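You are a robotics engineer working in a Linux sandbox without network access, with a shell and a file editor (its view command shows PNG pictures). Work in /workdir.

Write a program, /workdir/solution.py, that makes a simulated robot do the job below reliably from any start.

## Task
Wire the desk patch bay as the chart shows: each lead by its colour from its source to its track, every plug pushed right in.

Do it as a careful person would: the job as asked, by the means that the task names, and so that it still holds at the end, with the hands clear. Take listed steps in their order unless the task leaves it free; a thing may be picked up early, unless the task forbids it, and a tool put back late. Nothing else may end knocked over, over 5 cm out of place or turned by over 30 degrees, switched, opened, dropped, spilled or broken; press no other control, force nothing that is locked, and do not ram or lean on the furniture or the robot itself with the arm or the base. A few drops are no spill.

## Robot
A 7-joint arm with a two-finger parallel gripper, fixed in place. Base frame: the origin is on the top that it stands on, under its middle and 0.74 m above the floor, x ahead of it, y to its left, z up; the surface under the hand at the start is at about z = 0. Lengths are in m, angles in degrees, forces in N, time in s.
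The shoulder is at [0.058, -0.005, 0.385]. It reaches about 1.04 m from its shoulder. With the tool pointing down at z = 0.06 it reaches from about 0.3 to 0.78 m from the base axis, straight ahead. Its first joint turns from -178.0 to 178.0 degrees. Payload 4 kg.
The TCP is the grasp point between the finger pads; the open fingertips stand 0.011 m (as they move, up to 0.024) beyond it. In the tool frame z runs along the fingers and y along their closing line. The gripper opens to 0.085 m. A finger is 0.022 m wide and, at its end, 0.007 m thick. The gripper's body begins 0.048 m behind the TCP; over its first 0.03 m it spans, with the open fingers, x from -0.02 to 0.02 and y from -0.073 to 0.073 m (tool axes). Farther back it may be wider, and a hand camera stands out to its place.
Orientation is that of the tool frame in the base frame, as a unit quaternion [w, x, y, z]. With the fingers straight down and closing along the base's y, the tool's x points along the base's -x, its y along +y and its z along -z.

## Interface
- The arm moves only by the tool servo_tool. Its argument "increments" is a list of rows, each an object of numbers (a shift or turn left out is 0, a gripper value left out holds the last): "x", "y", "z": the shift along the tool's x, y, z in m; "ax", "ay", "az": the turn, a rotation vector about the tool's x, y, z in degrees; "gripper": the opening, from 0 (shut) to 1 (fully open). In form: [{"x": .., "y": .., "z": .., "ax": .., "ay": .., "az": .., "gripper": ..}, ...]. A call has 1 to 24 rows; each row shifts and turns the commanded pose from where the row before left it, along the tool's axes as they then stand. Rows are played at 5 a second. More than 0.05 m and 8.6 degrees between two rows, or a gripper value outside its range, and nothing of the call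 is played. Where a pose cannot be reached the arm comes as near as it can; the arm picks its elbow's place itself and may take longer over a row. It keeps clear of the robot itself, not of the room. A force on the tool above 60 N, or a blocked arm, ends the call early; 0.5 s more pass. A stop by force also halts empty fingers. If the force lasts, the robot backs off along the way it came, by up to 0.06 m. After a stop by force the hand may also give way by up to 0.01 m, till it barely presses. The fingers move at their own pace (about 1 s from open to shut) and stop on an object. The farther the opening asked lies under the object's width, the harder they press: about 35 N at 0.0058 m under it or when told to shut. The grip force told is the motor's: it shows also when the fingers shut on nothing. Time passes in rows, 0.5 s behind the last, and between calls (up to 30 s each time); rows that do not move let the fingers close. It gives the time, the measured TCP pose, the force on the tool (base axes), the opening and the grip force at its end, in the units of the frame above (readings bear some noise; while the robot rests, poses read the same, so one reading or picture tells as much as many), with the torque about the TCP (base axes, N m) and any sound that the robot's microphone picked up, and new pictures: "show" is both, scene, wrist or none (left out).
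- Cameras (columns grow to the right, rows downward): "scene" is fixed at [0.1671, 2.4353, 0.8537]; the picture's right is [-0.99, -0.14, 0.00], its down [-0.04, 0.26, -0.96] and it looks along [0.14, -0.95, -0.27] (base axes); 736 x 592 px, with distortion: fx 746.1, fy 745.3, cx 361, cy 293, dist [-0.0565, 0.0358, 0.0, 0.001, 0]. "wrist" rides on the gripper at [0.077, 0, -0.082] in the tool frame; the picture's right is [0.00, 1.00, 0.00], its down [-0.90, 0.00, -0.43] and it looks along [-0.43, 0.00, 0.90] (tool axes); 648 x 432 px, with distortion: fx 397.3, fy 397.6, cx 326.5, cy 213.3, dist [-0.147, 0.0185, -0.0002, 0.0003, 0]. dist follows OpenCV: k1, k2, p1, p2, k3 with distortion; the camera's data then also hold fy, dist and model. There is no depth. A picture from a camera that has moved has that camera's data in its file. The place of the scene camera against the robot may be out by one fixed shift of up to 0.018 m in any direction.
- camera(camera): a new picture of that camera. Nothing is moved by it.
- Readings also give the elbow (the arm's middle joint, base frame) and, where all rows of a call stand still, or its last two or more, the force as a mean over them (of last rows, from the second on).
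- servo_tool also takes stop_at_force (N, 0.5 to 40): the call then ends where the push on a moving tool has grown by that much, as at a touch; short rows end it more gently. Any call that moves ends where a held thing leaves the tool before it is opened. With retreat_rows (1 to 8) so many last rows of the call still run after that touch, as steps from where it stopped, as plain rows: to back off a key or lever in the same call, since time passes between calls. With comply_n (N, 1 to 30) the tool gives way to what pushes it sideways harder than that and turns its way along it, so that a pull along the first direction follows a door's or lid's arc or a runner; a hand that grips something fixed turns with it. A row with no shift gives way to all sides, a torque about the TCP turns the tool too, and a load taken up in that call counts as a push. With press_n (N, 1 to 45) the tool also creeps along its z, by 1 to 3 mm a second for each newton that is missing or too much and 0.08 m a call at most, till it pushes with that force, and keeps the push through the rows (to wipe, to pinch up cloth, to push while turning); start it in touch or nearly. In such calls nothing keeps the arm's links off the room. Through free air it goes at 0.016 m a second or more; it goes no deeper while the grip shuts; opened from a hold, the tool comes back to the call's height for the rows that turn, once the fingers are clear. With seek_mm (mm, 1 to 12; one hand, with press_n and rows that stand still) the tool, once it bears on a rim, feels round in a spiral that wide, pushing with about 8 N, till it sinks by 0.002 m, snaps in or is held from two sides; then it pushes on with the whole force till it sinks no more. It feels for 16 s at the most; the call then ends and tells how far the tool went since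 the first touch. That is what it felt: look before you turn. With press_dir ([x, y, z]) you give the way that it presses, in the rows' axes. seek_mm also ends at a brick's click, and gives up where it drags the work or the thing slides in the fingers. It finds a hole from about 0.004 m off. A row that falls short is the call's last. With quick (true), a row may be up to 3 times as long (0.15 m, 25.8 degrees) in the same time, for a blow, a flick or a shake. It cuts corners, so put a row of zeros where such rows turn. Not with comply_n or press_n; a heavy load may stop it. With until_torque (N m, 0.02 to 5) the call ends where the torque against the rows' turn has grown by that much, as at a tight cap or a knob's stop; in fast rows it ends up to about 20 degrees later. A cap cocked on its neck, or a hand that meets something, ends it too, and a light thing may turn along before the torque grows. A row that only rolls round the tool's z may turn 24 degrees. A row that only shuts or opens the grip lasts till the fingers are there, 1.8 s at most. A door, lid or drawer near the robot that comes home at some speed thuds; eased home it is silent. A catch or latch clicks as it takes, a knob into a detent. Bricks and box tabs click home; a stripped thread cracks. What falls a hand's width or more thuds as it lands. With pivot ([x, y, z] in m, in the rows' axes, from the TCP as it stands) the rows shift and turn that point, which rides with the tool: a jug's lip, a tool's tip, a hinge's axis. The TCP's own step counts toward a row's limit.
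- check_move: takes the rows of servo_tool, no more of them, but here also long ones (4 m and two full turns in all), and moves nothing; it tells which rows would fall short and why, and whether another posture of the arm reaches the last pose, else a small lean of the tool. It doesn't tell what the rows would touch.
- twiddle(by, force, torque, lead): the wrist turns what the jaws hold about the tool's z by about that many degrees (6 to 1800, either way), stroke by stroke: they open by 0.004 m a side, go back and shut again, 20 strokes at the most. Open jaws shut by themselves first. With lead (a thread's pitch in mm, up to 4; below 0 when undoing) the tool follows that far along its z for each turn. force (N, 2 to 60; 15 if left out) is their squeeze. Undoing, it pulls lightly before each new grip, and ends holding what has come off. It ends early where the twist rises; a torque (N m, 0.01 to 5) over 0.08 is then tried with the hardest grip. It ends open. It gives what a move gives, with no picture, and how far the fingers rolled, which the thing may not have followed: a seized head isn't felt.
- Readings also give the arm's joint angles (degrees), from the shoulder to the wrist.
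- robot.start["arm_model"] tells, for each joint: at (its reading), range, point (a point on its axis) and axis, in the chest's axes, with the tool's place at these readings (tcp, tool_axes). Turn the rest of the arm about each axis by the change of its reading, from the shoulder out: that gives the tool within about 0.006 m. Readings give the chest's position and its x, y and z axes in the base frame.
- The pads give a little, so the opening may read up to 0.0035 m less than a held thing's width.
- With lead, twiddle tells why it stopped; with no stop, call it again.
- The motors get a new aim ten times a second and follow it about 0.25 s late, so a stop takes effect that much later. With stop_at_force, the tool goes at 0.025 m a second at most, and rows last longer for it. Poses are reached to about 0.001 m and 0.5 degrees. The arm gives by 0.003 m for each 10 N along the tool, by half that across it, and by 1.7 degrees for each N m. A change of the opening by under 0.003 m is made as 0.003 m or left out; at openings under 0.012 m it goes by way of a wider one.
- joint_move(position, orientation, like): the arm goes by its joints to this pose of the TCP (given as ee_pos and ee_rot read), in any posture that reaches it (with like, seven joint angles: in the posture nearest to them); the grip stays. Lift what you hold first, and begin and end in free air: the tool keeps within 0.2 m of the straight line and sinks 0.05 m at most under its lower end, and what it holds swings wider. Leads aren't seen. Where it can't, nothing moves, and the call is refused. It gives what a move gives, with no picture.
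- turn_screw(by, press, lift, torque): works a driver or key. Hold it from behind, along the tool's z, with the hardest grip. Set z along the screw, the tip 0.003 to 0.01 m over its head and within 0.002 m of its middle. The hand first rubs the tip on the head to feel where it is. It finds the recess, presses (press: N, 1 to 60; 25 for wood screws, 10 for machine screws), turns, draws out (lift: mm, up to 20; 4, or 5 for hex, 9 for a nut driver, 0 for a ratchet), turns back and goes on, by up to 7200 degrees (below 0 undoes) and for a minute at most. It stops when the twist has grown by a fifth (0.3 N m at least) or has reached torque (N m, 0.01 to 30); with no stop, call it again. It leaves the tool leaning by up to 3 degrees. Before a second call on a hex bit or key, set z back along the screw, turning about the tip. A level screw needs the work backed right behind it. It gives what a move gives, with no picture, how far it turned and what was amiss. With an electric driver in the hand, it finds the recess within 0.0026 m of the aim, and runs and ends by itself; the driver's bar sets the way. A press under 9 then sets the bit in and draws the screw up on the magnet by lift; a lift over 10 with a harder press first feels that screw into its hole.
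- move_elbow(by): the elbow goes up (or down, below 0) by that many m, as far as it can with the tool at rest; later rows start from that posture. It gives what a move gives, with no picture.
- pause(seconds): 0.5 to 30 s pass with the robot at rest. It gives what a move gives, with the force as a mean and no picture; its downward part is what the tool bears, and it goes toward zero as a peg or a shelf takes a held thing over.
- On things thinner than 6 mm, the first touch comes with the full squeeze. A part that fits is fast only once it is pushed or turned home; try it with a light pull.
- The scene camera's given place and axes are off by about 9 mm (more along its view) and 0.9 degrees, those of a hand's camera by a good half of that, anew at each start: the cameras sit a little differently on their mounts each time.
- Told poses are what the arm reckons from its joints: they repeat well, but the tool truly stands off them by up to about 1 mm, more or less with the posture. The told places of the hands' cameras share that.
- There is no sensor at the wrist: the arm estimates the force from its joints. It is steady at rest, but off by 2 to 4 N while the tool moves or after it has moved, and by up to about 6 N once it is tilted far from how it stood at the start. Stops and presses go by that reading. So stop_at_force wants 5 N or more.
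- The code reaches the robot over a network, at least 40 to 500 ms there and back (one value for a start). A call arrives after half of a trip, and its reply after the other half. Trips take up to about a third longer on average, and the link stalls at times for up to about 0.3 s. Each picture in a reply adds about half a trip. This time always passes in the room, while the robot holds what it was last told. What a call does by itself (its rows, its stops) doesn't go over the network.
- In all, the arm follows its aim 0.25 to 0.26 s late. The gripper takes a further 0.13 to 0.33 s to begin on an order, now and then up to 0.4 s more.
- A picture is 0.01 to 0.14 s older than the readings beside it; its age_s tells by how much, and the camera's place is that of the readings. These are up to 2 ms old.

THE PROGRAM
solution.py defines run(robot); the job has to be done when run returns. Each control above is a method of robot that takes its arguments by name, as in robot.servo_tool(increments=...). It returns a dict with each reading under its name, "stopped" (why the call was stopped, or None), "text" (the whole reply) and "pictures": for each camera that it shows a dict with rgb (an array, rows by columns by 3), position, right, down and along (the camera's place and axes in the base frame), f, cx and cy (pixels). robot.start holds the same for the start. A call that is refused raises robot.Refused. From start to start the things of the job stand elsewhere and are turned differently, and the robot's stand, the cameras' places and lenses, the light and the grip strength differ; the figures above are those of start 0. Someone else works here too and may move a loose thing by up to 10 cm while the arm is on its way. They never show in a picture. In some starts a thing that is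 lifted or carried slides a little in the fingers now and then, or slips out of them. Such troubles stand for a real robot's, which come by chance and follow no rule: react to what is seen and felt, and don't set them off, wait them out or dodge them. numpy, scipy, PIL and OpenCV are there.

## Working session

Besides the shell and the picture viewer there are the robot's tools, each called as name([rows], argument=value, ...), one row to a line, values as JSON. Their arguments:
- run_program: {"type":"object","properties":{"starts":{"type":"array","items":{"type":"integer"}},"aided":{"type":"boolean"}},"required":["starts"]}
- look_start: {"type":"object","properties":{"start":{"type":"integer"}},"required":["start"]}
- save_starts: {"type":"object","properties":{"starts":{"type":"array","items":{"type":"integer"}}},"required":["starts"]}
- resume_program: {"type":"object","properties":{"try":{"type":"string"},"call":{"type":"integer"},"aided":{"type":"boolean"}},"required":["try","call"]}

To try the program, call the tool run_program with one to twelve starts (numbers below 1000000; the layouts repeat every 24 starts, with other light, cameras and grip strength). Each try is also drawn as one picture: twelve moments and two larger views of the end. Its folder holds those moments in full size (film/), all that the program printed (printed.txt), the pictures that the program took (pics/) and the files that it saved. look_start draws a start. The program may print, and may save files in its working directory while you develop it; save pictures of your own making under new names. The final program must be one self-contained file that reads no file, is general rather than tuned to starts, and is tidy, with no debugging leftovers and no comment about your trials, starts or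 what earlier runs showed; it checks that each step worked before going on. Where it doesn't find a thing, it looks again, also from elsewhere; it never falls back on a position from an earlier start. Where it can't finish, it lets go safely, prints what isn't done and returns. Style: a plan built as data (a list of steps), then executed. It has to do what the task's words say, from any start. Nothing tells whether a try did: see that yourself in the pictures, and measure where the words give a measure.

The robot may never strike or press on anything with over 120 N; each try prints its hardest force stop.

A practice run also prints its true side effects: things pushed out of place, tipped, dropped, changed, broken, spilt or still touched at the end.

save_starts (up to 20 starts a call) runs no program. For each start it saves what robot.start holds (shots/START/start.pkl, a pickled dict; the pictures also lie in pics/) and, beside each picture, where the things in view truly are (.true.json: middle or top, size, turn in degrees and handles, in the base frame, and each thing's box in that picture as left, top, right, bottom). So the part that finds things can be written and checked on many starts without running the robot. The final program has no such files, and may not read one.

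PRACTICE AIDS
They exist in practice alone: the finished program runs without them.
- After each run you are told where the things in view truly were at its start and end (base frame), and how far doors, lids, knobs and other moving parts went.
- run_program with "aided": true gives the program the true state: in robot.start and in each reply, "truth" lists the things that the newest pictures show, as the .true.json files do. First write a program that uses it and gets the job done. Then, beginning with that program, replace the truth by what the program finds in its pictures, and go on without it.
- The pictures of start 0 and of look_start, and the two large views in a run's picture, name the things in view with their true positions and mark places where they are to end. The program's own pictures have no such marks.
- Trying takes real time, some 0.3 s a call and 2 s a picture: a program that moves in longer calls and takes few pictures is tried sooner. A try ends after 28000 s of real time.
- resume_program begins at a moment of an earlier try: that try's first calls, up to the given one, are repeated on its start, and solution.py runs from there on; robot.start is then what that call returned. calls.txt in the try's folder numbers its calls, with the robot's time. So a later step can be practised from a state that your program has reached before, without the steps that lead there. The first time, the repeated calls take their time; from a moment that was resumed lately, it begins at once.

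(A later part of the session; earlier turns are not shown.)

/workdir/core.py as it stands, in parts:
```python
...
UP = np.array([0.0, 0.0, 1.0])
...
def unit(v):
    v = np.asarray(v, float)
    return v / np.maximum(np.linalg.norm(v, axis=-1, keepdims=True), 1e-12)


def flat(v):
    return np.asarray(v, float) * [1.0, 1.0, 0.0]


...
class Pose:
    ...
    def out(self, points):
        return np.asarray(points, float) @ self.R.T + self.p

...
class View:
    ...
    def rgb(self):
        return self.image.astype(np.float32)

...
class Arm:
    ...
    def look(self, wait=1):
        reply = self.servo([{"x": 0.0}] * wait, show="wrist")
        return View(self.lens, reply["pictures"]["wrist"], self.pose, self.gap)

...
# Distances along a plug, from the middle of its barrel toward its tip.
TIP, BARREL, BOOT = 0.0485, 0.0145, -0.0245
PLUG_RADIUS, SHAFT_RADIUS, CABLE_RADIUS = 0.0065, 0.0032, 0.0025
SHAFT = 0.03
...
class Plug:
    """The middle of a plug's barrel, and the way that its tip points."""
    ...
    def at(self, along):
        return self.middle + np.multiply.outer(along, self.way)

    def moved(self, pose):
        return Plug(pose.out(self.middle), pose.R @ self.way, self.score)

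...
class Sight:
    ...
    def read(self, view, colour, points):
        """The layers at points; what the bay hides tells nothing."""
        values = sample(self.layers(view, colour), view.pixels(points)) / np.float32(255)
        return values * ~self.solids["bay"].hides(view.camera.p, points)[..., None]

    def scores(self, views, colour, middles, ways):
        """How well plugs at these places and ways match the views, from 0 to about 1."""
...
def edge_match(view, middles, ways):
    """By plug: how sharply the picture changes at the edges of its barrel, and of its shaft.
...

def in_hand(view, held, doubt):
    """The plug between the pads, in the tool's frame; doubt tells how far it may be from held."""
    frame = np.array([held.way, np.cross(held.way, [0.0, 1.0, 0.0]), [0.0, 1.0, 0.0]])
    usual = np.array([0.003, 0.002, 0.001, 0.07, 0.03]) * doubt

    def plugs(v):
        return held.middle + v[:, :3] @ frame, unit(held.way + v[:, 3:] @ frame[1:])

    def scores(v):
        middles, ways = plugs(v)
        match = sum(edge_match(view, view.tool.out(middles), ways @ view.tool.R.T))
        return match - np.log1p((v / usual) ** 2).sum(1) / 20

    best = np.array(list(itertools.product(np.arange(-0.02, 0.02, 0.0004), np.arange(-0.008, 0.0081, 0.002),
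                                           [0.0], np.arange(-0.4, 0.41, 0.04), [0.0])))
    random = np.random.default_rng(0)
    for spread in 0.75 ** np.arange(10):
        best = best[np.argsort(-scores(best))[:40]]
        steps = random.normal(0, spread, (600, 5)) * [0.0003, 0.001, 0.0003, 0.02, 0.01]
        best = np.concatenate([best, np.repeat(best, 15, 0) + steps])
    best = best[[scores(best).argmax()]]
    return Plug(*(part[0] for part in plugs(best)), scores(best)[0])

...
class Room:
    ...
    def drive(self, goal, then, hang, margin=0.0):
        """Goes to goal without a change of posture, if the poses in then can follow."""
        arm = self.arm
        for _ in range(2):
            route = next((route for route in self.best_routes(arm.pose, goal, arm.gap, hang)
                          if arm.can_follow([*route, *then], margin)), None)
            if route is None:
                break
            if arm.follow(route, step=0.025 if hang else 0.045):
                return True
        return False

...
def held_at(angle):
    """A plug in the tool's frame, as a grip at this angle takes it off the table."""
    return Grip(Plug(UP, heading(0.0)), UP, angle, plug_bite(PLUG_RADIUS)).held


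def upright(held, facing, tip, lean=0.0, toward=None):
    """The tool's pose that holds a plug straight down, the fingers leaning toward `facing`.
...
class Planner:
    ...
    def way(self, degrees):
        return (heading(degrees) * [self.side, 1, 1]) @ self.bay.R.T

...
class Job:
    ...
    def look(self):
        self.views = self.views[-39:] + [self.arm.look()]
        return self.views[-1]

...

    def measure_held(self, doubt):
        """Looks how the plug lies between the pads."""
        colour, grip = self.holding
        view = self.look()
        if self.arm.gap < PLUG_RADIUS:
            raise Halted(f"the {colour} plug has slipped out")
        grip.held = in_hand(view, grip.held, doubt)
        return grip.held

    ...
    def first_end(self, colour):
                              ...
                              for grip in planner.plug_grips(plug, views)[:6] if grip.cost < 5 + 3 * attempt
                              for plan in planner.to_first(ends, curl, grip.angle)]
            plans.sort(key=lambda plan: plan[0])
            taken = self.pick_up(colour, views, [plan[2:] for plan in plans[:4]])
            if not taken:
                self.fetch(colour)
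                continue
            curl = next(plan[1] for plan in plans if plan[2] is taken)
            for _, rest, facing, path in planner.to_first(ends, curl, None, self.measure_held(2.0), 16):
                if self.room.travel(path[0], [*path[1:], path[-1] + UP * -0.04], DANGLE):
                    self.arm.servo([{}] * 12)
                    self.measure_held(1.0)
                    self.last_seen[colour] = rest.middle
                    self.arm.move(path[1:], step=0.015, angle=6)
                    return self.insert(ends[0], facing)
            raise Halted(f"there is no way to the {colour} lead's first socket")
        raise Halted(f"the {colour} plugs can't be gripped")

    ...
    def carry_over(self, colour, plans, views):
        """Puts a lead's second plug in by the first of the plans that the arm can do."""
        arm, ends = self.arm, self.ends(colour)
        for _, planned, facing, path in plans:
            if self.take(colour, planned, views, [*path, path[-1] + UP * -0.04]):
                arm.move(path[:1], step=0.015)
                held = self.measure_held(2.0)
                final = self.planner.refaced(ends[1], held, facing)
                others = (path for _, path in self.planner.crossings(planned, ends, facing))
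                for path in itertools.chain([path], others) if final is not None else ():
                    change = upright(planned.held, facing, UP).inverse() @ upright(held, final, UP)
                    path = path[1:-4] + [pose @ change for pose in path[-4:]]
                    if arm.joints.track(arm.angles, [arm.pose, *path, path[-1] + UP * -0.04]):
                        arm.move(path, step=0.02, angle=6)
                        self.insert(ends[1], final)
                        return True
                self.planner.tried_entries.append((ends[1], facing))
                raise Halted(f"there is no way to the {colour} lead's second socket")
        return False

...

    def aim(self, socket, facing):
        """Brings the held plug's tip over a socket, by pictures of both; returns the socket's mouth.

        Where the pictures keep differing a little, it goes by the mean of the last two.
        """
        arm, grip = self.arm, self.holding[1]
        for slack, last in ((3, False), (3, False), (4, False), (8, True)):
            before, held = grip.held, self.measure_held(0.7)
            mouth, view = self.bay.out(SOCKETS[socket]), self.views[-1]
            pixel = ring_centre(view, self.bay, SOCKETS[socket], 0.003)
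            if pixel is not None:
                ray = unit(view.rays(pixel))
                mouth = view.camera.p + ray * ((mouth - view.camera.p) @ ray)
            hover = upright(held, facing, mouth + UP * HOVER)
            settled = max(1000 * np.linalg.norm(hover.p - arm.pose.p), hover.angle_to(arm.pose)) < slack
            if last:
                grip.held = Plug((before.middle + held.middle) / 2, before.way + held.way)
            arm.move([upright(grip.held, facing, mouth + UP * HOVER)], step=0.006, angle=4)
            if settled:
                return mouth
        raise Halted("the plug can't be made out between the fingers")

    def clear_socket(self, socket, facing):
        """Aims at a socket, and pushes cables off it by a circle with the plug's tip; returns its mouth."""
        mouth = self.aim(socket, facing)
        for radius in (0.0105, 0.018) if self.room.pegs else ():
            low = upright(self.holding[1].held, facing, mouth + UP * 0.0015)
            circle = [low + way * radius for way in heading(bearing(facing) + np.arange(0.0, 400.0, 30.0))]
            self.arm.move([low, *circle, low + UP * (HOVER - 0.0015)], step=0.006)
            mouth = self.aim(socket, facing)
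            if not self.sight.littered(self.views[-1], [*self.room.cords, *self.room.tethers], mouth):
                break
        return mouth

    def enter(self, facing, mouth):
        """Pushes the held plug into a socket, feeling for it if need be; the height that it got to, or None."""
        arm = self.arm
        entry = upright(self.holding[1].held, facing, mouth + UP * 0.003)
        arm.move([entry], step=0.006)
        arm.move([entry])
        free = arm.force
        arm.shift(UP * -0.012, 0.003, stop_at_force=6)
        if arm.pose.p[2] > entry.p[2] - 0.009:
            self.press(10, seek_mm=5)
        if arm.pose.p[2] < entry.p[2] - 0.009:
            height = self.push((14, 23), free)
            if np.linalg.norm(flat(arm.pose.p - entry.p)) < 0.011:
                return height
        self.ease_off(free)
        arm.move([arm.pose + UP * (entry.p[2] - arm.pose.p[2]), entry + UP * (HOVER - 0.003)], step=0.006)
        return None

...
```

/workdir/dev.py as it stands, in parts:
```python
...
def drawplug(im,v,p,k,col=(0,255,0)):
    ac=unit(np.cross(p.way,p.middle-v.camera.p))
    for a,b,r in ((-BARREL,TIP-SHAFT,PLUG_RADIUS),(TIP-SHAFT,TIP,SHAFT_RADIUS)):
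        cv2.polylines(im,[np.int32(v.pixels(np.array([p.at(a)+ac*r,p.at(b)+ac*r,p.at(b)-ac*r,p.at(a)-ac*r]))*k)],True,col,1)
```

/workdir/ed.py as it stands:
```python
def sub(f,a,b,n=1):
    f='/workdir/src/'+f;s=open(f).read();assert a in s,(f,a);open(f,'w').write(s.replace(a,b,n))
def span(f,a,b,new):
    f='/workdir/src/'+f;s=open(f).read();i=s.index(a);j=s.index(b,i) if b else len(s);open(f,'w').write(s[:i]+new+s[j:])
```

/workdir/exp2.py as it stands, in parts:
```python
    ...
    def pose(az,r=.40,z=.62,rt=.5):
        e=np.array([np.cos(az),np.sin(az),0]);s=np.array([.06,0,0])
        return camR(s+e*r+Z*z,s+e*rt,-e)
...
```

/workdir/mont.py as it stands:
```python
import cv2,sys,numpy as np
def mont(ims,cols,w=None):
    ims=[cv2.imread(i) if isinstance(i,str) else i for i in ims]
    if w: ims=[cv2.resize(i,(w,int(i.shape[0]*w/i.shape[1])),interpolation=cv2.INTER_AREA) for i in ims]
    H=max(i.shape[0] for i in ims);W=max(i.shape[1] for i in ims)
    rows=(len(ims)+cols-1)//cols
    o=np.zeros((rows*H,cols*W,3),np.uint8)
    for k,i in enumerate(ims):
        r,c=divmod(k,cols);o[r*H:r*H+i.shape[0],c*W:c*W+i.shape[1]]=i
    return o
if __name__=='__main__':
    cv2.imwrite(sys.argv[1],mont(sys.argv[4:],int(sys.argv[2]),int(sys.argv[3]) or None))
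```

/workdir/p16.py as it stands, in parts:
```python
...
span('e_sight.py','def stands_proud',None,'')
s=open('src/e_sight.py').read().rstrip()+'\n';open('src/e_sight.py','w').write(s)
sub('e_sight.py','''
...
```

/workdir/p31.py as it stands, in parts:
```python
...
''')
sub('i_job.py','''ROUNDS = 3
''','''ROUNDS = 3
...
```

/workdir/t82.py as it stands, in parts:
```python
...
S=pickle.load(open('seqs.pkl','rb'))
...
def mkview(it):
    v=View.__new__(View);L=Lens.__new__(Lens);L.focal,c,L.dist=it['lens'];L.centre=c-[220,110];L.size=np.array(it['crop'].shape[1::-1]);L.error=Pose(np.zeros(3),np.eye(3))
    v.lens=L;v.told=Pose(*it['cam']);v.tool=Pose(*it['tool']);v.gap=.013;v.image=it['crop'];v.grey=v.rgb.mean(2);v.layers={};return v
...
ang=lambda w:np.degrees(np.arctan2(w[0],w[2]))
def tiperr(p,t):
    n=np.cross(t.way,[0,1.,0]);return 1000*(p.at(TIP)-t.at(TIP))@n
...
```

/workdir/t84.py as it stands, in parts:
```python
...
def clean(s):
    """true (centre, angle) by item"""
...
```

```bash
cd /workdir && cat > p33.py <<'EOF'
from ed import *
f='src/e_sight.py'
span(f,'def in_hand(view','    def scores(v):','''def in_hand(view, held, doubt):
    """The plug between the pads, in the tool's frame; doubt tells how far it may be from held."""
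    frame = np.array([held.way, np.cross(held.way, [0.0, 1.0, 0.0]), [0.0, 1.0, 0.0]])
    usual = np.array([0.0015, 0.0006, 0.0006, 0.035, 0.015]) * doubt

    def plugs(v):
        ways = unit(held.way + v[:, 3:] @ frame[1:])
        return held.at(PINCHED) + v[:, :3] @ frame - PINCHED * ways, ways

''')
sub(f,'.sum(1) / 20','.sum(1) / (10 * np.sqrt(doubt))')
sub(f,'''TIP, BARREL, BOOT = 0.0485, 0.0145, -0.0245
''','''TIP, BARREL, PINCHED, BOOT = 0.0485, 0.0145, -0.006, -0.0245
''')
EOF
cat ed.py; python3 p33.py; sed -n '/^def in_hand/,$p' src/e_sight.py; cat src/[a-y]_*.py > core.py
cat > t88.py <<'EOF'
from t84 import *
import sys
E=[];F=[];O=[]
for i,s in enumerate(S):
    T=clean(s)
    if T[0] is None or s['items'][0]['hover'] or i%2!=int(sys.argv[1]): continue
    anchor=held_at(s['angle']);row=[]
    for k,(it,t) in enumerate(zip(s['items'],T)):
        if t is None: continue
        p=in_hand(mkview(it),anchor,1.0 if it['hover'] else 2.0 if k else 4.0)
        if not it['hover']: anchor=p
        e=(tiperr(p,t),tiperr(Plug(it['mid'],it['way']),t),ang(p.way)-ang(t.way),1000*(p.at(TIP)-t.at(TIP))[1]);(E if it['hover'] else F).append(e);row.append('%s%.0f/%.0f(%.1f)'%('h'*it['hover'],ang(p.way),ang(t.way),e[0]))
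        if abs(e[0])>4: row[-1]+='!'
    if '!' in ''.join(row): print(i,*row,flush=True)
for X in (F,E):
    X=np.array(X);print(len(X),'mean',X.mean(0),'rms',np.sqrt((X**2).mean(0)),'>3.5',(abs(X)>3.5).sum(0),'>5',(abs(X)>5).sum(0))
EOF
(OMP_NUM_THREADS=1 timeout 550 python3 t88.py 0 > o1.txt &  OMP_NUM_THREADS=1 timeout 550 python3 t88.py 1 > o2.txt; wait); cat o1.txt o2.txt
```

```text
def sub(f,a,b,n=1):
    f='/workdir/src/'+f;s=open(f).read();assert a in s,(f,a);open(f,'w').write(s.replace(a,b,n))
def span(f,a,b,new):
    f='/workdir/src/'+f;s=open(f).read();i=s.index(a);j=s.index(b,i) if b else len(s);open(f,'w').write(s[:i]+new+s[j:])
def in_hand(view, held, doubt):
    """The plug between the pads, in the tool's frame; doubt tells how far it may be from held."""
    frame = np.array([held.way, np.cross(held.way, [0.0, 1.0, 0.0]), [0.0, 1.0, 0.0]])
    usual = np.array([0.003, 0.002, 0.001, 0.07, 0.03]) * doubt

    def plugs(v):
        return held.middle + v[:, :3] @ frame, unit(held.way + v[:, 3:] @ frame[1:])

    def scores(v):
        middles, ways = plugs(v)
        match = sum(edge_match(view, view.tool.out(middles), ways @ view.tool.R.T))
        return match - np.log1p((v / usual) ** 2).sum(1) / 20

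    best = np.array(list(itertools.product(np.arange(-0.02, 0.02, 0.0004), np.arange(-0.008, 0.0081, 0.002),
                                           [0.0], np.arange(-0.4, 0.41, 0.04), [0.0])))
    random = np.random.default_rng(0)
    for spread in 0.75 ** np.arange(10):
        best = best[np.argsort(-scores(best))[:40]]
        steps = random.normal(0, spread, (600, 5)) * [0.0003, 0.001, 0.0003, 0.02, 0.01]
        best = np.concatenate([best, np.repeat(best, 15, 0) + steps])
    best = best[[scores(best).argmax()]]
    return Plug(*(part[0] for part in plugs(best)), scores(best)[0])
12 45/43(0.7) h54/44(-10.3)! h45/44(-1.2) h46/43(-0.7)
22 62/60(-1.8) h66/61(-4.9)! h65/61(-3.9)
24 49/40(-4.6)! h51/48(-1.9)
54 40/40(-0.3) 46/42(-0.7) h49/42(-4.1)! h47/42(-1.2)
120 42/42(-0.8) 31/44(22.4)! h43/45(4.4)! h48/46(-0.7) h49/45(-1.2) h47/46(-1.2)
136 34/34(0.9) h38/33(-2.2) h48/38(-7.5)! h42/37(-1.5) h39/37(0.1) h52/37(-10.9)! h39/37(1.0)
148 37/36(-0.1) 36/36(0.6) h36/36(-1.0) h46/36(-6.1)!
166 26/40(20.3)! 24/22(3.3) h24/21(1.9) h23/20(1.6) h23/20(1.5)
182 41/40(-0.5) h39/41(4.0)! h47/41(-4.6)! h45/40(-3.5) h47/41(-4.1)!
222 42/41(0.2) 43/42(0.8) h47/42(-3.9) h43/41(-1.6) h48/42(-4.7)! h43/42(-1.3) h48/42(-4.6)! h46/41(-3.2)
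230 33/46(23.0)! h51/46(-0.8) h51/48(0.3)
248 47/45(-0.6) 48/46(1.1) h52/45(-5.3)! h49/46(-0.7) h51/46(-4.4)! h49/45(-1.3)
173 mean [ 0.2769  0.0189  1.1395 -0.0582] rms [3.0367 1.9194 2.521  0.8027] >3.5 [ 4  2 11  0] >5 [3 1 4 0]
233 mean [-0.7859 -0.7397  2.4882  0.1443] rms [2.1466 3.0084 3.3672 0.792 ] >3.5 [21 23 61  0] >5 [ 5  8 19  0]
11 29/35(15.9)! 6/33(37.0)! h28/36(17.0)!
15 41/40(0.1) 46/44(0.4) h46/38(-4.3)! h47/44(-1.2)
41 40/38(-0.1) 43/42(0.0) h50/40(-7.8)! h37/41(4.2)! h45/42(-2.1)
53 36/36(-0.1) h43/35(-4.1)! h40/36(-0.2)
155 34/33(-0.7) h41/33(-4.8)! h34/34(-0.1) h34/33(-0.5) h34/34(0.1)
179 43/42(-1.0) 45/43(1.7) h45/44(1.0) h48/42(-4.4)! h45/42(-0.3)
183 35/34(-0.2) h41/34(-5.4)! h35/35(0.0) h35/36(0.7) h35/36(0.3) h35/35(0.6)
225 46/46(-0.3) h48/49(3.0) h48/46(0.9) h48/51(4.4)!
227 37/36(0.7) h44/36(-5.3)! h42/38(-1.3) h41/39(-0.9)
239 43/43(-1.3) h40/44(5.0)! h45/43(0.1) h46/49(3.3) h46/44(0.2)
257 41/41(0.7) 50/48(0.0) h52/48(-0.3) h49/49(4.8)! h47/48(5.7)!
263 43/41(-0.8) 42/41(-0.5) h51/45(-4.9)! h49/45(-2.0) h48/46(-1.6) h49/46(-1.8)
153 mean [ 0.2062 -0.1164  1.1731 -0.0315] rms [3.3795 0.9397 2.8825 0.7424] >3.5 [3 2 8 0] >5 [2 0 3 0]
221 mean [-0.2327 -0.4448  1.9379  0.0933] rms [2.1971 1.8105 3.0506 0.8703] >3.5 [16 12 47  0] >5 [ 6  4 15  0]
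Traceback (most recent call last):
  File "/workdir/p33.py", line 3, in <module>
    span(f,'def in_hand(view','    def scores(v):','''def in_hand(view, held, doubt):
    ~~~~^^^^^^^^^^^^^^^^^^^^^^^^^^^^^^^^^^^^^^^^^^^^^^^^^^^^^^^^^^^^^^^^^^^^^^^^^^^^^
        """The plug between the pads, in the tool's frame; doubt tells how far it may be from held."""
        ^^^^^^^^^^^^^^^^^^^^^^^^^^^^^^^^^^^^^^^^^^^^^^^^^^^^^^^^^^^^^^^^^^^^^^^^^^^^^^^^^^^^^^^^^^^^^^
    ...<6 lines>...
    
    
    ''')
    ^^^^
  File "/workdir/ed.py", line 4, in span
    f='/workdir/src/'+f;s=open(f).read();i=s.index(a);j=s.index(b,i) if b else len(s);open(f,'w').write(s[:i]+new+s[j:])
                          ~~~~^^^
FileNotFoundError: [Errno 2] No such file or directory: '/workdir/src/src/e_sight.py'
```

```bash
cd /workdir && sed -i "s#f='src/e_sight.py'#f='e_sight.py'#" p33.py && python3 p33.py && cat src/[a-y]_*.py > core.py
(OMP_NUM_THREADS=1 timeout 550 python3 t88.py 0 > o1.txt &  OMP_NUM_THREADS=1 timeout 550 python3 t88.py 1 > o2.txt; wait); cat o1.txt o2.txt
```

```text
14 36/49(24.1)! h36/50(24.9)!
22 62/60(-1.8) h66/61(-4.9)! h64/61(-3.0)
24 49/40(-4.4)! h49/48(-0.7)
112 42/42(0.9) 44/42(-0.5) h44/46(3.8) h44/47(4.5)!
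222 42/41(0.2) 42/42(0.6) h47/42(-4.0) h43/41(-1.3) h47/42(-4.5)! h43/42(-1.2) h48/42(-4.7)! h43/41(-0.1)
230 33/46(22.8)! h33/46(23.1)! h33/48(24.1)!
173 mean [ 0.1503  0.0189  0.9262 -0.032 ] rms [2.6663 1.9194 2.0924 0.8019] >3.5 [3 2 4 0] >5 [2 1 3 0]
233 mean [-0.0452 -0.7397  1.0808  0.1743] rms [3.1063 3.0084 2.5793 0.7678] >3.5 [12 23 17  0] >5 [3 8 8 0]
15 41/40(0.1) 45/44(0.5) h45/38(-4.1)! h44/44(-0.1)
61 26/40(18.6)! h27/40(17.8)! h29/40(16.6)!
83 40/41(0.0) 40/44(4.1)! h41/42(2.3) h40/42(2.3)
119 31/30(-0.7) h31/33(2.4) h31/36(5.3)! h31/34(3.4)
225 47/46(-0.2) h47/49(2.8) h47/46(0.7) h47/51(4.3)!
227 38/36(0.7) h43/36(-5.3)! h41/38(-1.0) h41/39(-0.8)
263 42/41(-0.4) 42/41(-0.6) h50/45(-4.7)! h42/45(3.8) h48/46(-1.4) h48/46(-1.6)
153 mean [ 0.011  -0.1164  1.0668 -0.0536] rms [1.7581 0.9397 1.8764 0.7353] >3.5 [3 2 2 0] >5 [1 0 1 0]
221 mean [ 0.118  -0.4448  0.9459  0.1055] rms [2.2364 1.8105 2.3641 0.8587] >3.5 [ 9 12 19  0] >5 [4 4 6 0]
```

```bash
cd /workdir && cat > t89.py <<'EOF'
from t84 import *
ims=[]
for i in (14,230,61,166,11,24):
    s=S[i];it=s['items'][0];t=clean(s)[0];v=mkview(it);a=held_at(s['angle']);p=in_hand(v,a,4.0);q=in_hand(v,Plug(it['mid'],it['way']),1.0)
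    m=lambda p:[round(float(x[0]),2) for x in edge_match(v,v.tool.out(p.middle[None]),p.way[None]@v.tool.R.T)]
    print(i,s['run'],it['colour'],s['angle'],'prior',a.middle*1000,'true',t.middle*1000,ang(t.way),'| est',p.middle*1000,ang(p.way).round(),m(p),'| near true',q.middle*1000,ang(q.way).round(),m(q))
    im=cv2.resize(np.uint8(255*(v.rgb[...,::-1]/255)**.7),None,fx=2,fy=2,interpolation=cv2.INTER_CUBIC);ims.append(im.copy());drawplug(im,v,p.moved(v.tool),2,(0,0,255));drawplug(im,v,q.moved(v.tool),2);ims.append(im)
cv2.imwrite('v/a.png',mont([im[:,100:340] for im in ims],6))
EOF
timeout 200 python3 t89.py
```

```text
14 037_start12 blue 55 prior [-3.5201  0.     23.0349] true [-0.0053 -0.4916 18.8559] 49.25 | est [-9.7579 -1.1855 27.3252] 36.0 [2.54, 0.85] | near true [-0.0394 -1.162  19.5161] 51.0 [2.67, 1.11]
230 045_start46 orange 50 prior [-3.3773  0.     23.6943] true [ 0.0955 -0.0658 20.0767] 46.5 | est [-9.4058 -0.0147 26.9468] 33.0 [2.98, 0.93] | near true [-0.5509 -1.1004 19.9248] 47.0 [3.1, 1.34]
61 037_start6 red 45 prior [-3.2925  0.     24.3636] true [-1.0081 -0.029  23.5644] 39.5 | est [-7.8943  0.6342 26.8831] 26.0 [2.61, 0.87] | near true [-2.6753  0.9526 24.39  ] 41.0 [2.79, 1.08]
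166 045_start31 blue 40 prior [-3.2664  0.     25.0378] true [-4.8227 -0.3936 24.2709] 40.25 | est [-4.5792 -0.7641 25.6179] 42.0 [2.71, 0.65] | near true [-4.7107 -0.7631 25.786 ] 43.0 [2.72, 0.65]
11 037_start12 white 35 prior [-3.2991  0.     25.7117] true [-4.1887 -0.2708 23.4245] 35.25 | est [-4.4576 -0.8292 24.9204] 37.0 [3.21, 0.65] | near true [-4.4636 -0.8303 24.928 ] 37.0 [3.21, 0.65]
24 037_start13 green 40 prior [-3.2664  0.     25.0378] true [-4.8683  0.6466 24.951 ] 40.5 | est [-6.3852  0.4844 26.7546] 49.0 [2.73, 1.47] | near true [-6.452   0.4687 26.8103] 49.0 [2.73, 1.47]
```

View /workdir/v/a.png

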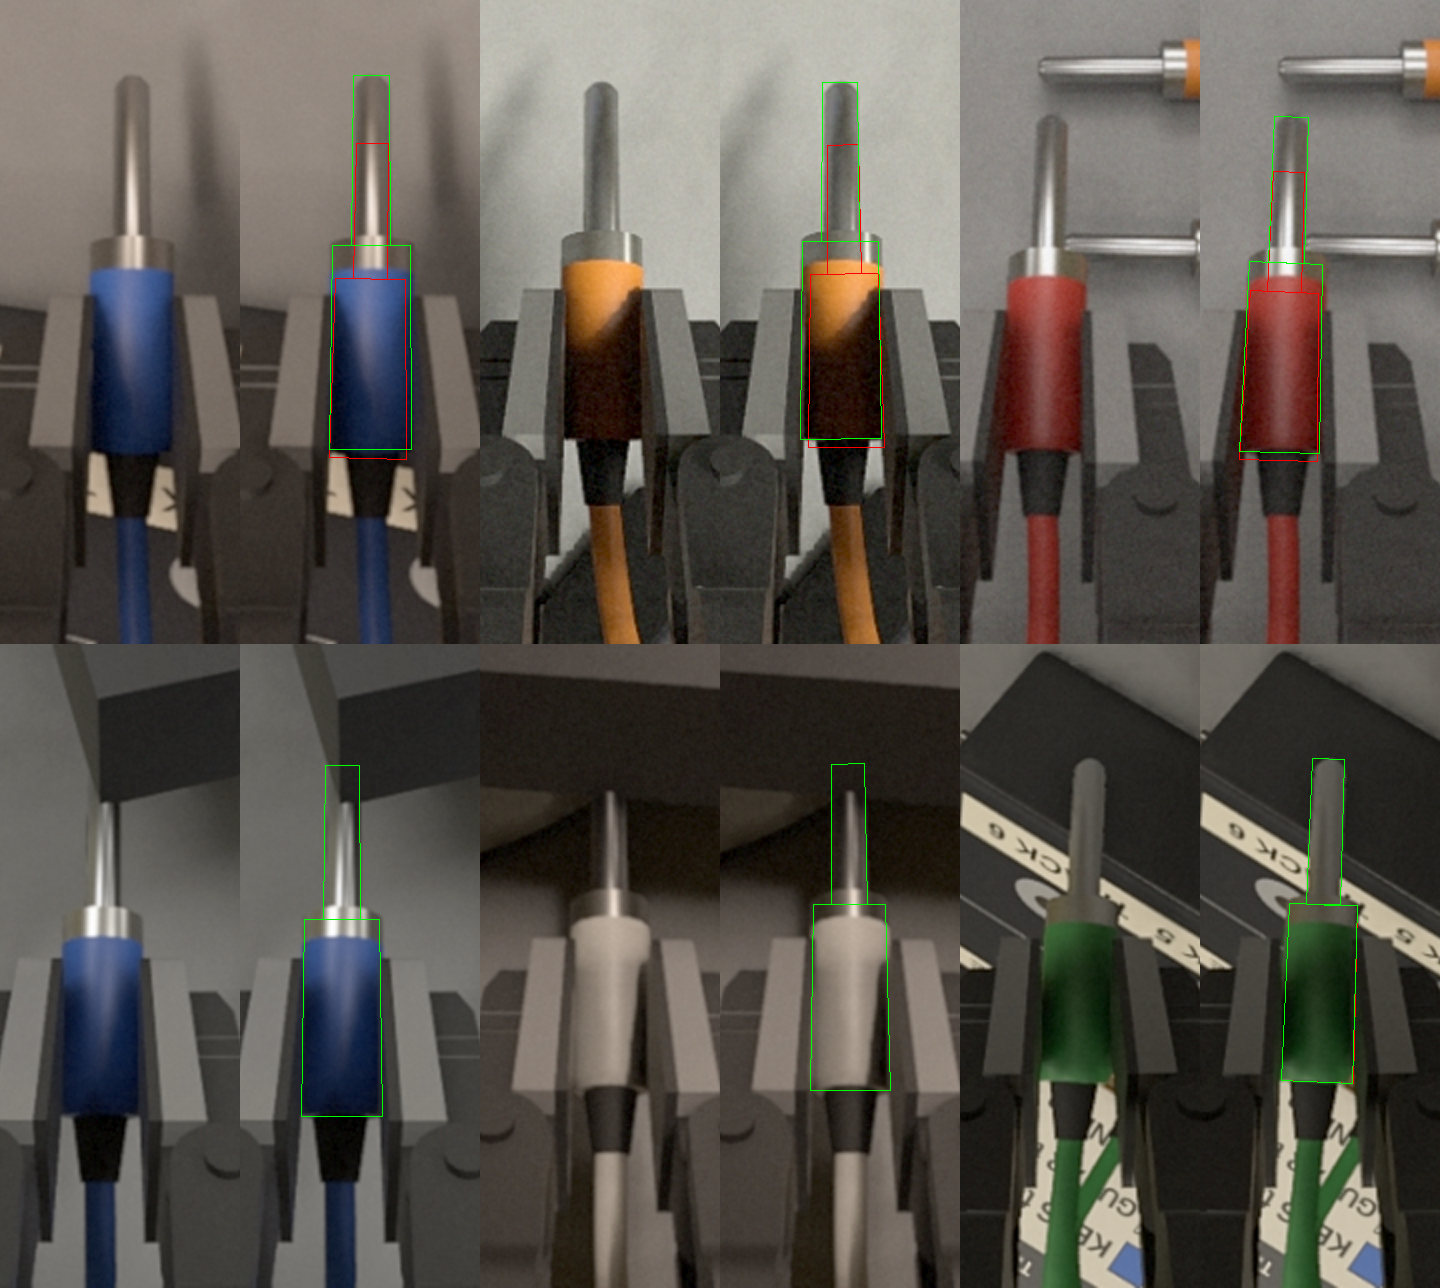

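```bash
cd /workdir && cat > p34.py <<'EOF'
from ed import *
f='e_sight.py'
span(f,'    best = np.array(list(itertools.product(np.arange(-0.02','    return Plug(*(part[0]','''    groups = np.array([[(along, across, 0.0, angle, 0.0) for along in np.arange(-0.02, 0.02, 0.0004)]
                       for across in np.arange(-0.008, 0.0081, 0.002) for angle in np.arange(-0.4, 0.41, 0.04)])
    random = np.random.default_rng(0)
    for spread in 0.8 ** np.arange(13):
        values = scores(groups.reshape(-1, 5)).reshape(len(groups), -1)
        kept = np.argsort(-values.max(1))[:int(120 * spread)]
        best = groups[kept, values[kept].argmax(1)]
        steps = random.normal(0, spread, (len(best), 24, 5)) * [0.0003, 0.001, 0.0005, 0.02, 0.01]
        groups = best[:, None] + steps * (np.arange(24) > 0)[:, None]
''')
sub(f,'return Plug(*(part[0] for part in plugs(best)), scores(best)[0])','return Plug(*(part[0] for part in plugs(best)), values.max())')
EOF
python3 p34.py && cat src/[a-y]_*.py > core.py
time (OMP_NUM_THREADS=1 timeout 550 python3 t88.py 0 > o1.txt &  OMP_NUM_THREADS=1 timeout 550 python3 t88.py 1 > o2.txt; wait); cat o1.txt o2.txt
```

```text
2 40/40(-0.1) 40/41(1.6) h44/44(0.6) h43/46(4.3)! h46/44(-1.0)
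22 62/60(-1.7) h66/61(-4.8)! h63/61(-2.8)
24 49/40(-4.7)! h49/48(-0.7)
112 42/42(0.9) 44/42(-0.7) h47/46(-1.5) h43/47(4.5)!
164 44/42(-0.9) 44/44(1.5) h46/45(0.6) h44/48(4.3)!
222 42/41(0.2) 42/42(0.5) h47/42(-4.0)! h43/41(-1.5) h47/42(-4.4)! h43/42(-1.2) h48/42(-4.7)! h42/41(0.1)
173 mean [-0.1146  0.0189  1.0767 -0.0452] rms [0.881  1.9194 1.5403 0.8063] >3.5 [1 2 2 0] >5 [0 1 1 0]
233 mean [-0.349  -0.7397  1.2616  0.1664] rms [1.496  3.0084 2.0087 0.7671] >3.5 [ 9 23 17  0] >5 [0 8 4 0]
15 41/40(0.1) 45/44(0.4) h45/38(-4.0)! h44/44(-0.3)
83 40/41(0.0) 40/44(4.0)! h41/42(2.3) h42/42(1.1)
119 31/30(-0.7) h31/33(2.5) h30/36(5.3)! h31/34(3.4)
225 47/46(-0.2) h47/49(2.9) h47/46(0.8) h47/51(4.5)!
227 38/36(0.7) h44/36(-5.2)! h42/38(-1.0) h42/39(-0.6)
263 41/41(-0.4) 42/41(-0.5) h50/45(-4.7)! h42/45(3.7) h48/46(-1.5) h48/46(-1.7)
153 mean [-0.106  -0.1164  1.1384 -0.0427] rms [0.9124 0.9397 1.5224 0.7488] >3.5 [2 2 1 0] >5 [0 0 0 0]
221 mean [-0.028  -0.4448  1.0298  0.1135] rms [1.5194 1.8105 2.0592 0.8556] >3.5 [ 7 12 15  0] >5 [2 4 4 0]
real	1m15.424s
user	1m56.483s
sys	0m24.098s
```

```bash
cd /workdir && cat > p35.py <<'EOF'
from ed import *
f='i_job.py'
sub(f,'''    def measure_held(self, doubt):
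        """Looks how the plug lies between the pads."""
''','''    def measure_held(self, doubt, known=None):
        """Looks how the plug lies between the pads; it is expected as last seen, or as known."""
''')
sub(f,'in_hand(view, grip.held, doubt)','in_hand(view, known or grip.held, doubt)')
sub(f,'self.measure_held(2.0), 16','self.measure_held(4.0), 16')
sub(f,'self.measure_held(1.0)','self.measure_held(2.0)')
sub(f,'held = self.measure_held(2.0)','held = self.measure_held(4.0)')
sub(f,'def aim(self, socket, facing):','def aim(self, socket, facing, known, doubt):')
sub(f,'self.measure_held(0.7)','self.measure_held(doubt, known)')
sub(f,'def clear_socket(self, socket, facing):','def clear_socket(self, socket, facing, known, doubt):')
sub(f,'mouth = self.aim(socket, facing)\n','mouth = self.aim(socket, facing, known, doubt)\n',2)
sub(f,'''        arm = self.arm
        entry = upright(self.holding[1].held, facing, mouth + UP * 0.003)
''','''        arm, held = self.arm, self.holding[1].held
        entry = upright(held, facing, mouth + UP * 0.003)
''')
sub(f,'''            if np.linalg.norm(flat(arm.pose.p - entry.p)) < 0.011:
                return height
''','''            now = in_hand(self.look(), held, 2.0) if height > entry.p[2] - 0.018 else held
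            if max(map(np.linalg.norm, (flat(arm.pose.p - entry.p), now.at(TIP) - held.at(TIP)))) < 0.011:
                return height
''')
sub(f,'''        colour, grip = self.holding
        self.planner.tried_entries.append((socket, facing))
        for attempt in range(3):
            mouth = self.aim(socket, facing) if attempt else self.clear_socket(socket, facing)
''','''        """Puts the held plug in. Its tip hardly shows against the bay, so the look before counts most."""
        colour, grip = self.holding
        known = grip.held
        self.planner.tried_entries.append((socket, facing))
        for approach, doubt in ((self.clear_socket, 1.0), (self.aim, 3.0), (self.aim, 0.5)):
            mouth = approach(socket, facing, known, doubt)
''')
EOF
python3 p35.py && cat src/[a-y]_*.py > core.py && cat pv.py && ls runs/050_start55/ && tail -5 runs/050_start55/printed.txt && wc -l runs/050_start55/calls.txt && ls runs/050_start55/pics | grep wrist.png | tail -80 | tr '\n' ' '
```

```text
# pv.py run start cols scale from to [every] : montage of a run's saved pictures by call number
import sys,glob,cv2,os,numpy as np
from mont import mont
run,s,cols,scale,a,b=sys.argv[1],sys.argv[2],int(sys.argv[3]),float(sys.argv[4]),int(sys.argv[5]),int(sys.argv[6]);ev=int(sys.argv[7]) if len(sys.argv)>7 else 1
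d=f'runs/{run}_start{s}/pics/';ns=sorted(int(os.path.basename(f).split('_')[0]) for f in glob.glob(d+'*_wrist.png'));ns=[n for n in ns if a<=n<=b][::ev];ims=[]
for n in ns:
    im=cv2.resize(cv2.imread(d+'%03d_wrist.png'%n),None,fx=scale,fy=scale,interpolation=cv2.INTER_AREA);cv2.putText(im,str(n),(3,14),0,.5,(0,255,255),1);ims.append(im)
print(len(ns));cv2.imwrite('v/a.png',mont(ims,cols))
calls.txt
film
film.png
pics
printed.txt
solution.py
Setback: put in the second white plug: the fingers shut to 0.0 mm
Setback: put in the second white plug: the fingers shut to 0.0 mm
Setback: put in the second white plug: the white lead is not where it was
Setback: put in the second white plug: the white lead is not where it was
Not done: put in the second white plug: the white lead is not where it was
2495 runs/050_start55/calls.txt
560_wrist.png 573_wrist.png 583_wrist.png 615_wrist.png 622_wrist.png 625_wrist.png 628_wrist.png 631_wrist.png 634_wrist.png 638_wrist.png 641_wrist.png 645_wrist.png 648_wrist.png 651_wrist.png 655_wrist.png 659_wrist.png 664_wrist.png 666_wrist.png 687_wrist.png 690_wrist.png 694_wrist.png 696_wrist.png 701_wrist.png 708_wrist.png 714_wrist.png 717_wrist.png 729_wrist.png 739_wrist.png 746_wrist.png 749_wrist.png 753_wrist.png 757_wrist.png 760_wrist.png 763_wrist.png 766_wrist.png 768_wrist.png 773_wrist.png 779_wrist.png 781_wrist.png 784_wrist.png 795_wrist.png 806_wrist.png 813_wrist.png 816_wrist.png 819_wrist.png 822_wrist.png 825_wrist.png 829_wrist.png 832_wrist.png 835_wrist.png 838_wrist.png 841_wrist.png 844_wrist.png 847_wrist.png 850_wrist.png 853_wrist.png 857_wrist.png 859_wrist.png 878_wrist.png 881_wrist.png 885_wrist.png 887_wrist.png 892_wrist.png 924_wrist.png 927_wrist.png 929_wrist.png 932_wrist.png 945_wrist.png 956_wrist.png 963_wrist.png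 966_wrist.png 969_wrist.png 972_wrist.png 975_wrist.png 978_wrist.png 982_wrist.png 984_wrist.png 989_wrist.png 995_wrist.png 999_wrist.png 
```

```bash
cd /workdir && cat trace.py; cat e30.py; cat runs/050_start55/printed.txt; sed -n '/^def chart_solids/,/^def /p' src/d_chart.py; sed -n 1,30p src/c_bay.py
```

```text
# ---- development tracing
import pickle,time,traceback,functools
LOG=open('log.txt','w')
np.set_printoptions(precision=4,suppress=True,linewidth=170)
STATE={'t':0,'calls':0,'truth':[]}
def log(*a): print('%6.1f #%d'%(STATE['t'],STATE['calls']),*a,file=LOG,flush=True)
VIEWS=[]
def short(x):
    if isinstance(x,Plug): return 'Plug(%s %s %.2f)'%(np.round(x.middle,4),np.round(x.way,2),x.score)
    if isinstance(x,Grip): return 'Grip(%s a%d%s c%.1f %s s%d)'%('cable%d'%(x.reach*100) if x.reach else '',x.angle,'f'*x.flip,x.cost,short(x.plug),x.skew)
    if isinstance(x,Pose): return 'Pose(%s z%s)'%(np.round(x.p,3),np.round(x.R[:,2],2))
    if isinstance(x,View): return 'V%d'%x.number
    if isinstance(x,(list,tuple)): return '['+', '.join(short(y) for y in x[:3])+(' ..%d'%len(x) if len(x)>3 else '')+']'
    if isinstance(x,np.ndarray): return str(np.round(x,3))
    if isinstance(x,float): return '%.4g'%x
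    return str(x)[:80]
def hook(cls,name,after=None,before=True):
    f=getattr(cls,name)
    @functools.wraps(f)
    def g(self,*a,**k):
        if before: log('>',name,*map(short,a),k or '')
        t=time.process_time()
        try: r=f(self,*a,**k)
        except Halted as e:
            if not hasattr(e,'told'):
                e.told=1;log('!',name,e);dump()
            raise
        if after: after(self,r,a,time.process_time()-t)
        return r
    setattr(cls,name,g)
def pdir(t):
    s=np.sin(np.radians(t['tilt']));return heading(np.float64(t['yaw']-90))*s-UP*np.cos(np.radians(t['tilt']))
def err(p,colour):
    T=[t for t in STATE['truth'] if t['name']==colour+' plug']
    if not T: return ''
    t=min(T,key=lambda t:np.linalg.norm(p.at(.012)-t['centre']))
    return 'err %s tilt %d/%d'%(np.round((p.at(.012)-t['centre'])*1000,1),between(p.way,-UP),t['tilt'])
def dump():
    j=STATE.get('job')
    if not j or not j.planner: return
    h=j.holding
    pickle.dump(dict(pose=(j.arm.pose.p,j.arm.pose.R),gap=j.arm.gap,angles=j.arm.angles,pegs=j.room.pegs,cords=j.room.cords,tethers=j.room.tethers,taken=j.planner.taken,nviews=len(VIEWS),wiring=j.wiring,
        holding=h and (h[0],h[1].held.middle,h[1].held.way)),open('state%d.pkl'%STATE['calls'],'wb'))
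_init=Job.__init__
def __init(s,r): _init(s,r);STATE['job']=s
Job.__init__=__init
class Spy:
    def __init__(s,r): s.r=r;s.Refused=r.Refused;s.start=r.start
    def __getattr__(s,n):
        f=getattr(s.r,n)
        def g(**k):
            STATE['calls']+=1
            try: r=f(**k)
            except s.Refused as e: log('REFUSED',n,str(e)[:300]);raise
            STATE['t']=r.get('time_s',STATE['t']);STATE['reply']=r
            if r.get('truth'): STATE['truth']=r['truth']
            if r.get('stopped'): log('STOP',r['stopped'][:70],r['ee_pos'],r['wrist_force'])
            if r.get('sound'): log('SOUND',r['sound'])
            if n=='check_move' and 'every row is in reach' not in r['text']: log('check:',r['text'][:110].replace('\n',' '))
            if n=='joint_move': log('joint_move',r['joint angles'])
            return r
        return g
def _look(self,v,a,t): v.number=len(VIEWS);VIEWS.append(dict(told=(v.told.p,v.told.R),tool=(v.tool.p,v.tool.R),gap=v.gap,truth=[t for t in STATE['truth'] if 'plug' in t['name'] or 'lead' in t['name']],png=cv2.imencode('.png',v.image)[1].tobytes()));log('view',len(VIEWS)-1,np.round(v.camera.p,2))
hook(Arm,'look',_look,False)
for n in ('first_end','second_end','fetch','take','insert','find_the_bay','read_the_chart','survey_the_table','put_down','straighten','make_room','mend','comb'): hook(Job,n)
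hook(Job,'measure_the_bay',lambda s,r,a,t:log('bay',s.bay.p,bearing(s.bay.R[:,0]),s.arm.lens.mount.p,s.wiring))
hook(Job,'press',lambda s,r,a,t:log('pressed',a,s.arm.pose.p,s.arm.force,s.arm.gap),False)
hook(Job,'checked',lambda s,r,a,t:log('checked',r and short(r.plug),err(r.plug,a[0]) if r and r.radius>.004 else ''),False)
hook(Sight,'plugs',lambda s,r,a,t:log('plugs',a[1],[short(p)+err(p,a[1]) for p in r]),False)
HELD=[]
def _held(s,r,a,t):
    c=s.holding[0];w=r.moved(s.arm.pose);log('in hand',short(r),s.arm.gap,err(w,c))
    HELD.append((len(VIEWS)-1,c,r.middle,r.way,[t for t in STATE['truth'] if t['name']==c+' plug']))
hook(Job,'measure_held',_held,False)
def mir(s,v): return v@s.bay.R*[s.planner.side,1,1]
def _found(s,r,a,t):
    o=[]
    for p in r[0]:
        c=mir(s,p.middle-flat(s.bay.p));o.append('(%.3f %.3f %.3f h%d)'%(*c,bearing(mir(s,p.way))%360))
        if s.plugged(a[0]): c=mir(s,p.middle-flat(s.planner.mouth(s.ends(a[0])[0])));o.append('r%d D%d'%(np.linalg.norm(c[:2])*1000,bearing(c)%360))
    log('found',a[0],*o)
hook(Job,'find',_found,False)
TRACKS=[]
_follow=Arm.follow
def follow(s,path,*a,**k):
    q=s.angles.copy();p0=s.pose;r=_follow(s,path,*a,**k);TRACKS.append((q,[(p.p,p.R) for p in [p0,*path]],s.angles.copy(),r))
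    if not r: log('fell short',s.angles)
    return r
Arm.follow=follow
def _proud(s,r,a,t):
    T=[t for t in STATE['truth'] if t['name'].endswith('plug') and np.linalg.norm(flat(t['centre']-a[2]))<.01]
    log('proud','?' if r is None else '%.1f'%(r*1000),[t['centre'][2] for t in T])
hook(Sight,'stands_proud',_proud,False)
hook(Sight,'littered',lambda s,r,a,t:r and log('littered'),False)
hook(Job,'feel',lambda s,r,a,t:log('felt',r),False)
hook(Job,'pinch_over',lambda s,r,a,t:log('pinched',r),False)
hook(Arm,'swing',lambda s,r,a,t:log('joint_move',r,np.round(a[0]),s.angles),False)
hook(Planner,'curls',lambda s,r,a,t:log('curls',r,{k:round(float(v),1) for k,v in s.rest_costs(a[0]).items()},'%.1fs'%t),False)
deg=lambda s,v:round(bearing(v@s.bay.R*[s.side,1,1])%360)
hook(Planner,'to_second',lambda s,r,a,t:len(a)>3 or log('to second',[(round(float(x[0]),1),x[1].angle,round(bearing(x[2]@s.bay.R*[s.side,1,1])%360),round(float(x[3][3].p[2]),2)) for x in r],'%.1fs'%t),False)
hook(Room,'travel',lambda s,r,a,t:r or log('travel failed',short(a[0])),False)
hook(Planner,'to_first',lambda s,r,a,t:len(a)<4 or log('to first',a[1],[(round(float(x[0]),1),deg(s,x[1].middle-flat(s.mouth(a[0][0]))),deg(s,x[2]),int(x[3][4].p[2]*1000)) for x in r],'%.1fs'%t),False)
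hook(Planner,'lanes',lambda s,r,a,t:log('lanes',len(r),short(r[:1]),'%.1fs'%t),False)
hook(Planner,'any_grips',lambda s,r,a,t:log('any grips',len(a[1]),short(r),'%.1fs'%t),False)
hook(Sight,'cable',lambda s,r,a,t:CORDS.append((a[1],r,[v.number for v in a[0]])),False)
CORDS=[]
hook(Job,'trace',lambda s,r,a,t:log('traced',[(''.join(str(int(np.clip(q.score+.5,0,9))) for q in S),int(sum(wrap(bearing(b.way)-bearing(a.way)) for a,b in zip(S[6:],S[7:])))) for S in r]),False)
hook(Job,'survey_the_cables',lambda s,r,a,t:dump(),False)
_run=run
def run(robot):
    try: _run(Spy(robot))
    except Exception: log(traceback.format_exc()[-300:])
    finally:
        pickle.dump(TRACKS,open('tracks.pkl','wb'))
        pickle.dump((CORDS,HELD),open('cords.pkl','wb'))
        pickle.dump(VIEWS,open('views.pkl','wb'))
_order=Job.order
Job.order=lambda s:_order(s)[:3]
_pg=Planner.plug_grips
def pg(s,plug,views):
    G=_pg(s,plug,views)
    if len(views) and len(s.room.pegs)%2:
        for g in G: g.cost+=-(g.angle-40)*.45-abs(g.skew)*.15+3
    return sorted(G,key=lambda g:g.cost)
Planner.plug_grips=pg
Setback: put in the second white plug: the fingers came down on something
Setback: put in the second white plug: the second white plug can't be gripped
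Setback: put in the second white plug: the second white plug can't be gripped
Setback: put in the second white plug: the second white plug can't be gripped
Setback: put in the second white plug: the second white plug can't be gripped
Setback: put in the second white plug: the second white plug can't be gripped
Setback: put in the second white plug: the fingers shut to 9.7 mm
Setback: put in the second white plug: the white lead is not where it was
Setback: put in the second white plug: the fingers shut to 11.1 mm
Setback: put in the second white plug: the fingers shut to 0.0 mm
Setback: put in the second white plug: no loose white plug was found
Setback: put in the second white plug: no loose white plug was found
Setback: put in the second white plug: the white lead is not where it was
Setback: put in the second white plug: the second white plug can't be gripped
Setback: put in the second white plug: the fingers shut to 0.0 mm
Setback: put in the second white plug: the fingers shut to 0.0 mm
Setback: put in the second white plug: the white lead is not where it was
Setback: put in the second white plug: the white lead is not where it was
Not done: put in the second white plug: the white lead is not where it was
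def chart_solids(frame):
    return {"chart": Box((-0.21, -0.19, -0.02), (0.21, 0.12, 0.003), frame @ CHART_LEAN),
            "easel": Box((-0.16, -0.125, 0.0), (0.16, 0.1, 0.03), frame)}

# ---------------------------------------------------------------- the patch bay

BAY_HEIGHT = 0.045
PITCH = 0.048
ROW_GAP = 0.064
RING = 0.0097
TRACK, SOURCE = 0, 1
SOCKETS = np.array([[((column - 2.5) * PITCH, (row - 0.5) * ROW_GAP, 0.0) for column in range(6)]
                    for row in (TRACK, SOURCE)])


def level_frame(origin, degrees):
    return Pose(origin, axes(UP, heading(degrees)))


def find_rings(view):
    """Places where a bright ring on a dark ground lies at the bay's height."""
    below = view.on_level(view.lens.centre, BAY_HEIGHT)
    ticks = np.arange(-0.5, 0.5, 0.0015)
    grid = level_grid(level_frame(below, 0.0), ticks, ticks)
    shade = np.log(sample(view.grey, view.pixels(grid)) + 10)

    def around(radius):
        return np.array([ndimage.shift(shade, offset[:2] * radius / 0.0015, order=1, mode="nearest")
                         for offset in heading(np.arange(0.0, 360.0, 30.0))])

    score = np.sort(around(0.0065), 0)[1] - np.sort(around(0.0125), 0)[-4]
    score = cv2.GaussianBlur(score, (0, 0), 0.8)
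    return grid[(score > 0.3) & (score == ndimage.maximum_filter(score, 11))]
```

```bash
cd /workdir && python3 - <<'EOF'
import re
L=open('runs/050_start55/calls.txt').read().split('\n')
for l in L:
    if 'gripper' in l and re.match(r'\s*(\d+)',l) and int(re.match(r'\s*(\d+)',l)[1])>1150 and ('0.0}' in l): print(l[:200])
print(L[1300][:300])
EOF
ls runs/050_start55/pics | grep wrist.png | sed 's/_wrist.png//' | sort -n | tail -150 | tr '\n' ' '
```

```text
1301 2756.7 s check_move
1940 1943 1946 1949 1952 1957 1959 1973 1977 1980 1983 1985 1995 1998 2001 2004 2007 2010 2013 2016 2018 2031 2035 2041 2047 2049 2059 2062 2066 2069 2072 2075 2078 2081 2084 2087 2090 2093 2096 2099 2102 2109 2117 2124 2127 2131 2137 2140 2143 2146 2149 2153 2155 2168 2171 2174 2177 2181 2184 2188 2192 2195 2202 2206 2213 2216 2219 2222 2228 2231 2235 2238 2241 2247 2254 2257 2260 2263 2266 2269 2274 2276 2288 2291 2294 2296 2308 2311 2314 2316 2332 2335 2339 2342 2345 2348 2351 2354 2357 2360 2362 2372 2375 2379 2385 2388 2394 2402 2409 2414 2417 2428 2432 2435 2438 2441 2444 2449 2451 2466 2469 2472 2475 2478 2481 2486 2493 2496 2499 2502 2505 2508 2512 2516 2519 2524 2527 2530 2533 2536 2539 2542 2545 2548 2554 2561 2569 2572 2578 2583 
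```

```bash
cd /workdir && python3 pv.py 050 55 6 .42 1400 1800 4
```

```text
17
```

View /workdir/v/a.png

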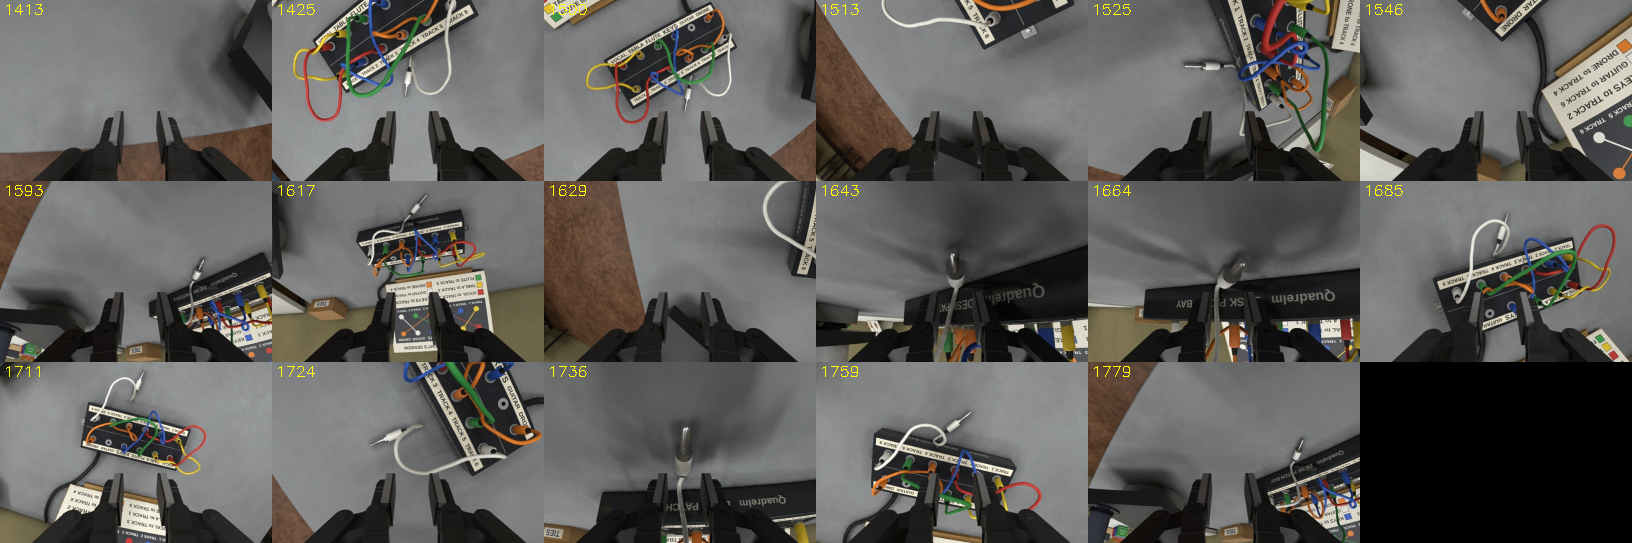

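```bash
cd /workdir && python3 pv.py 050 55 6 .42 1375 1620 1
```

```text
34
```

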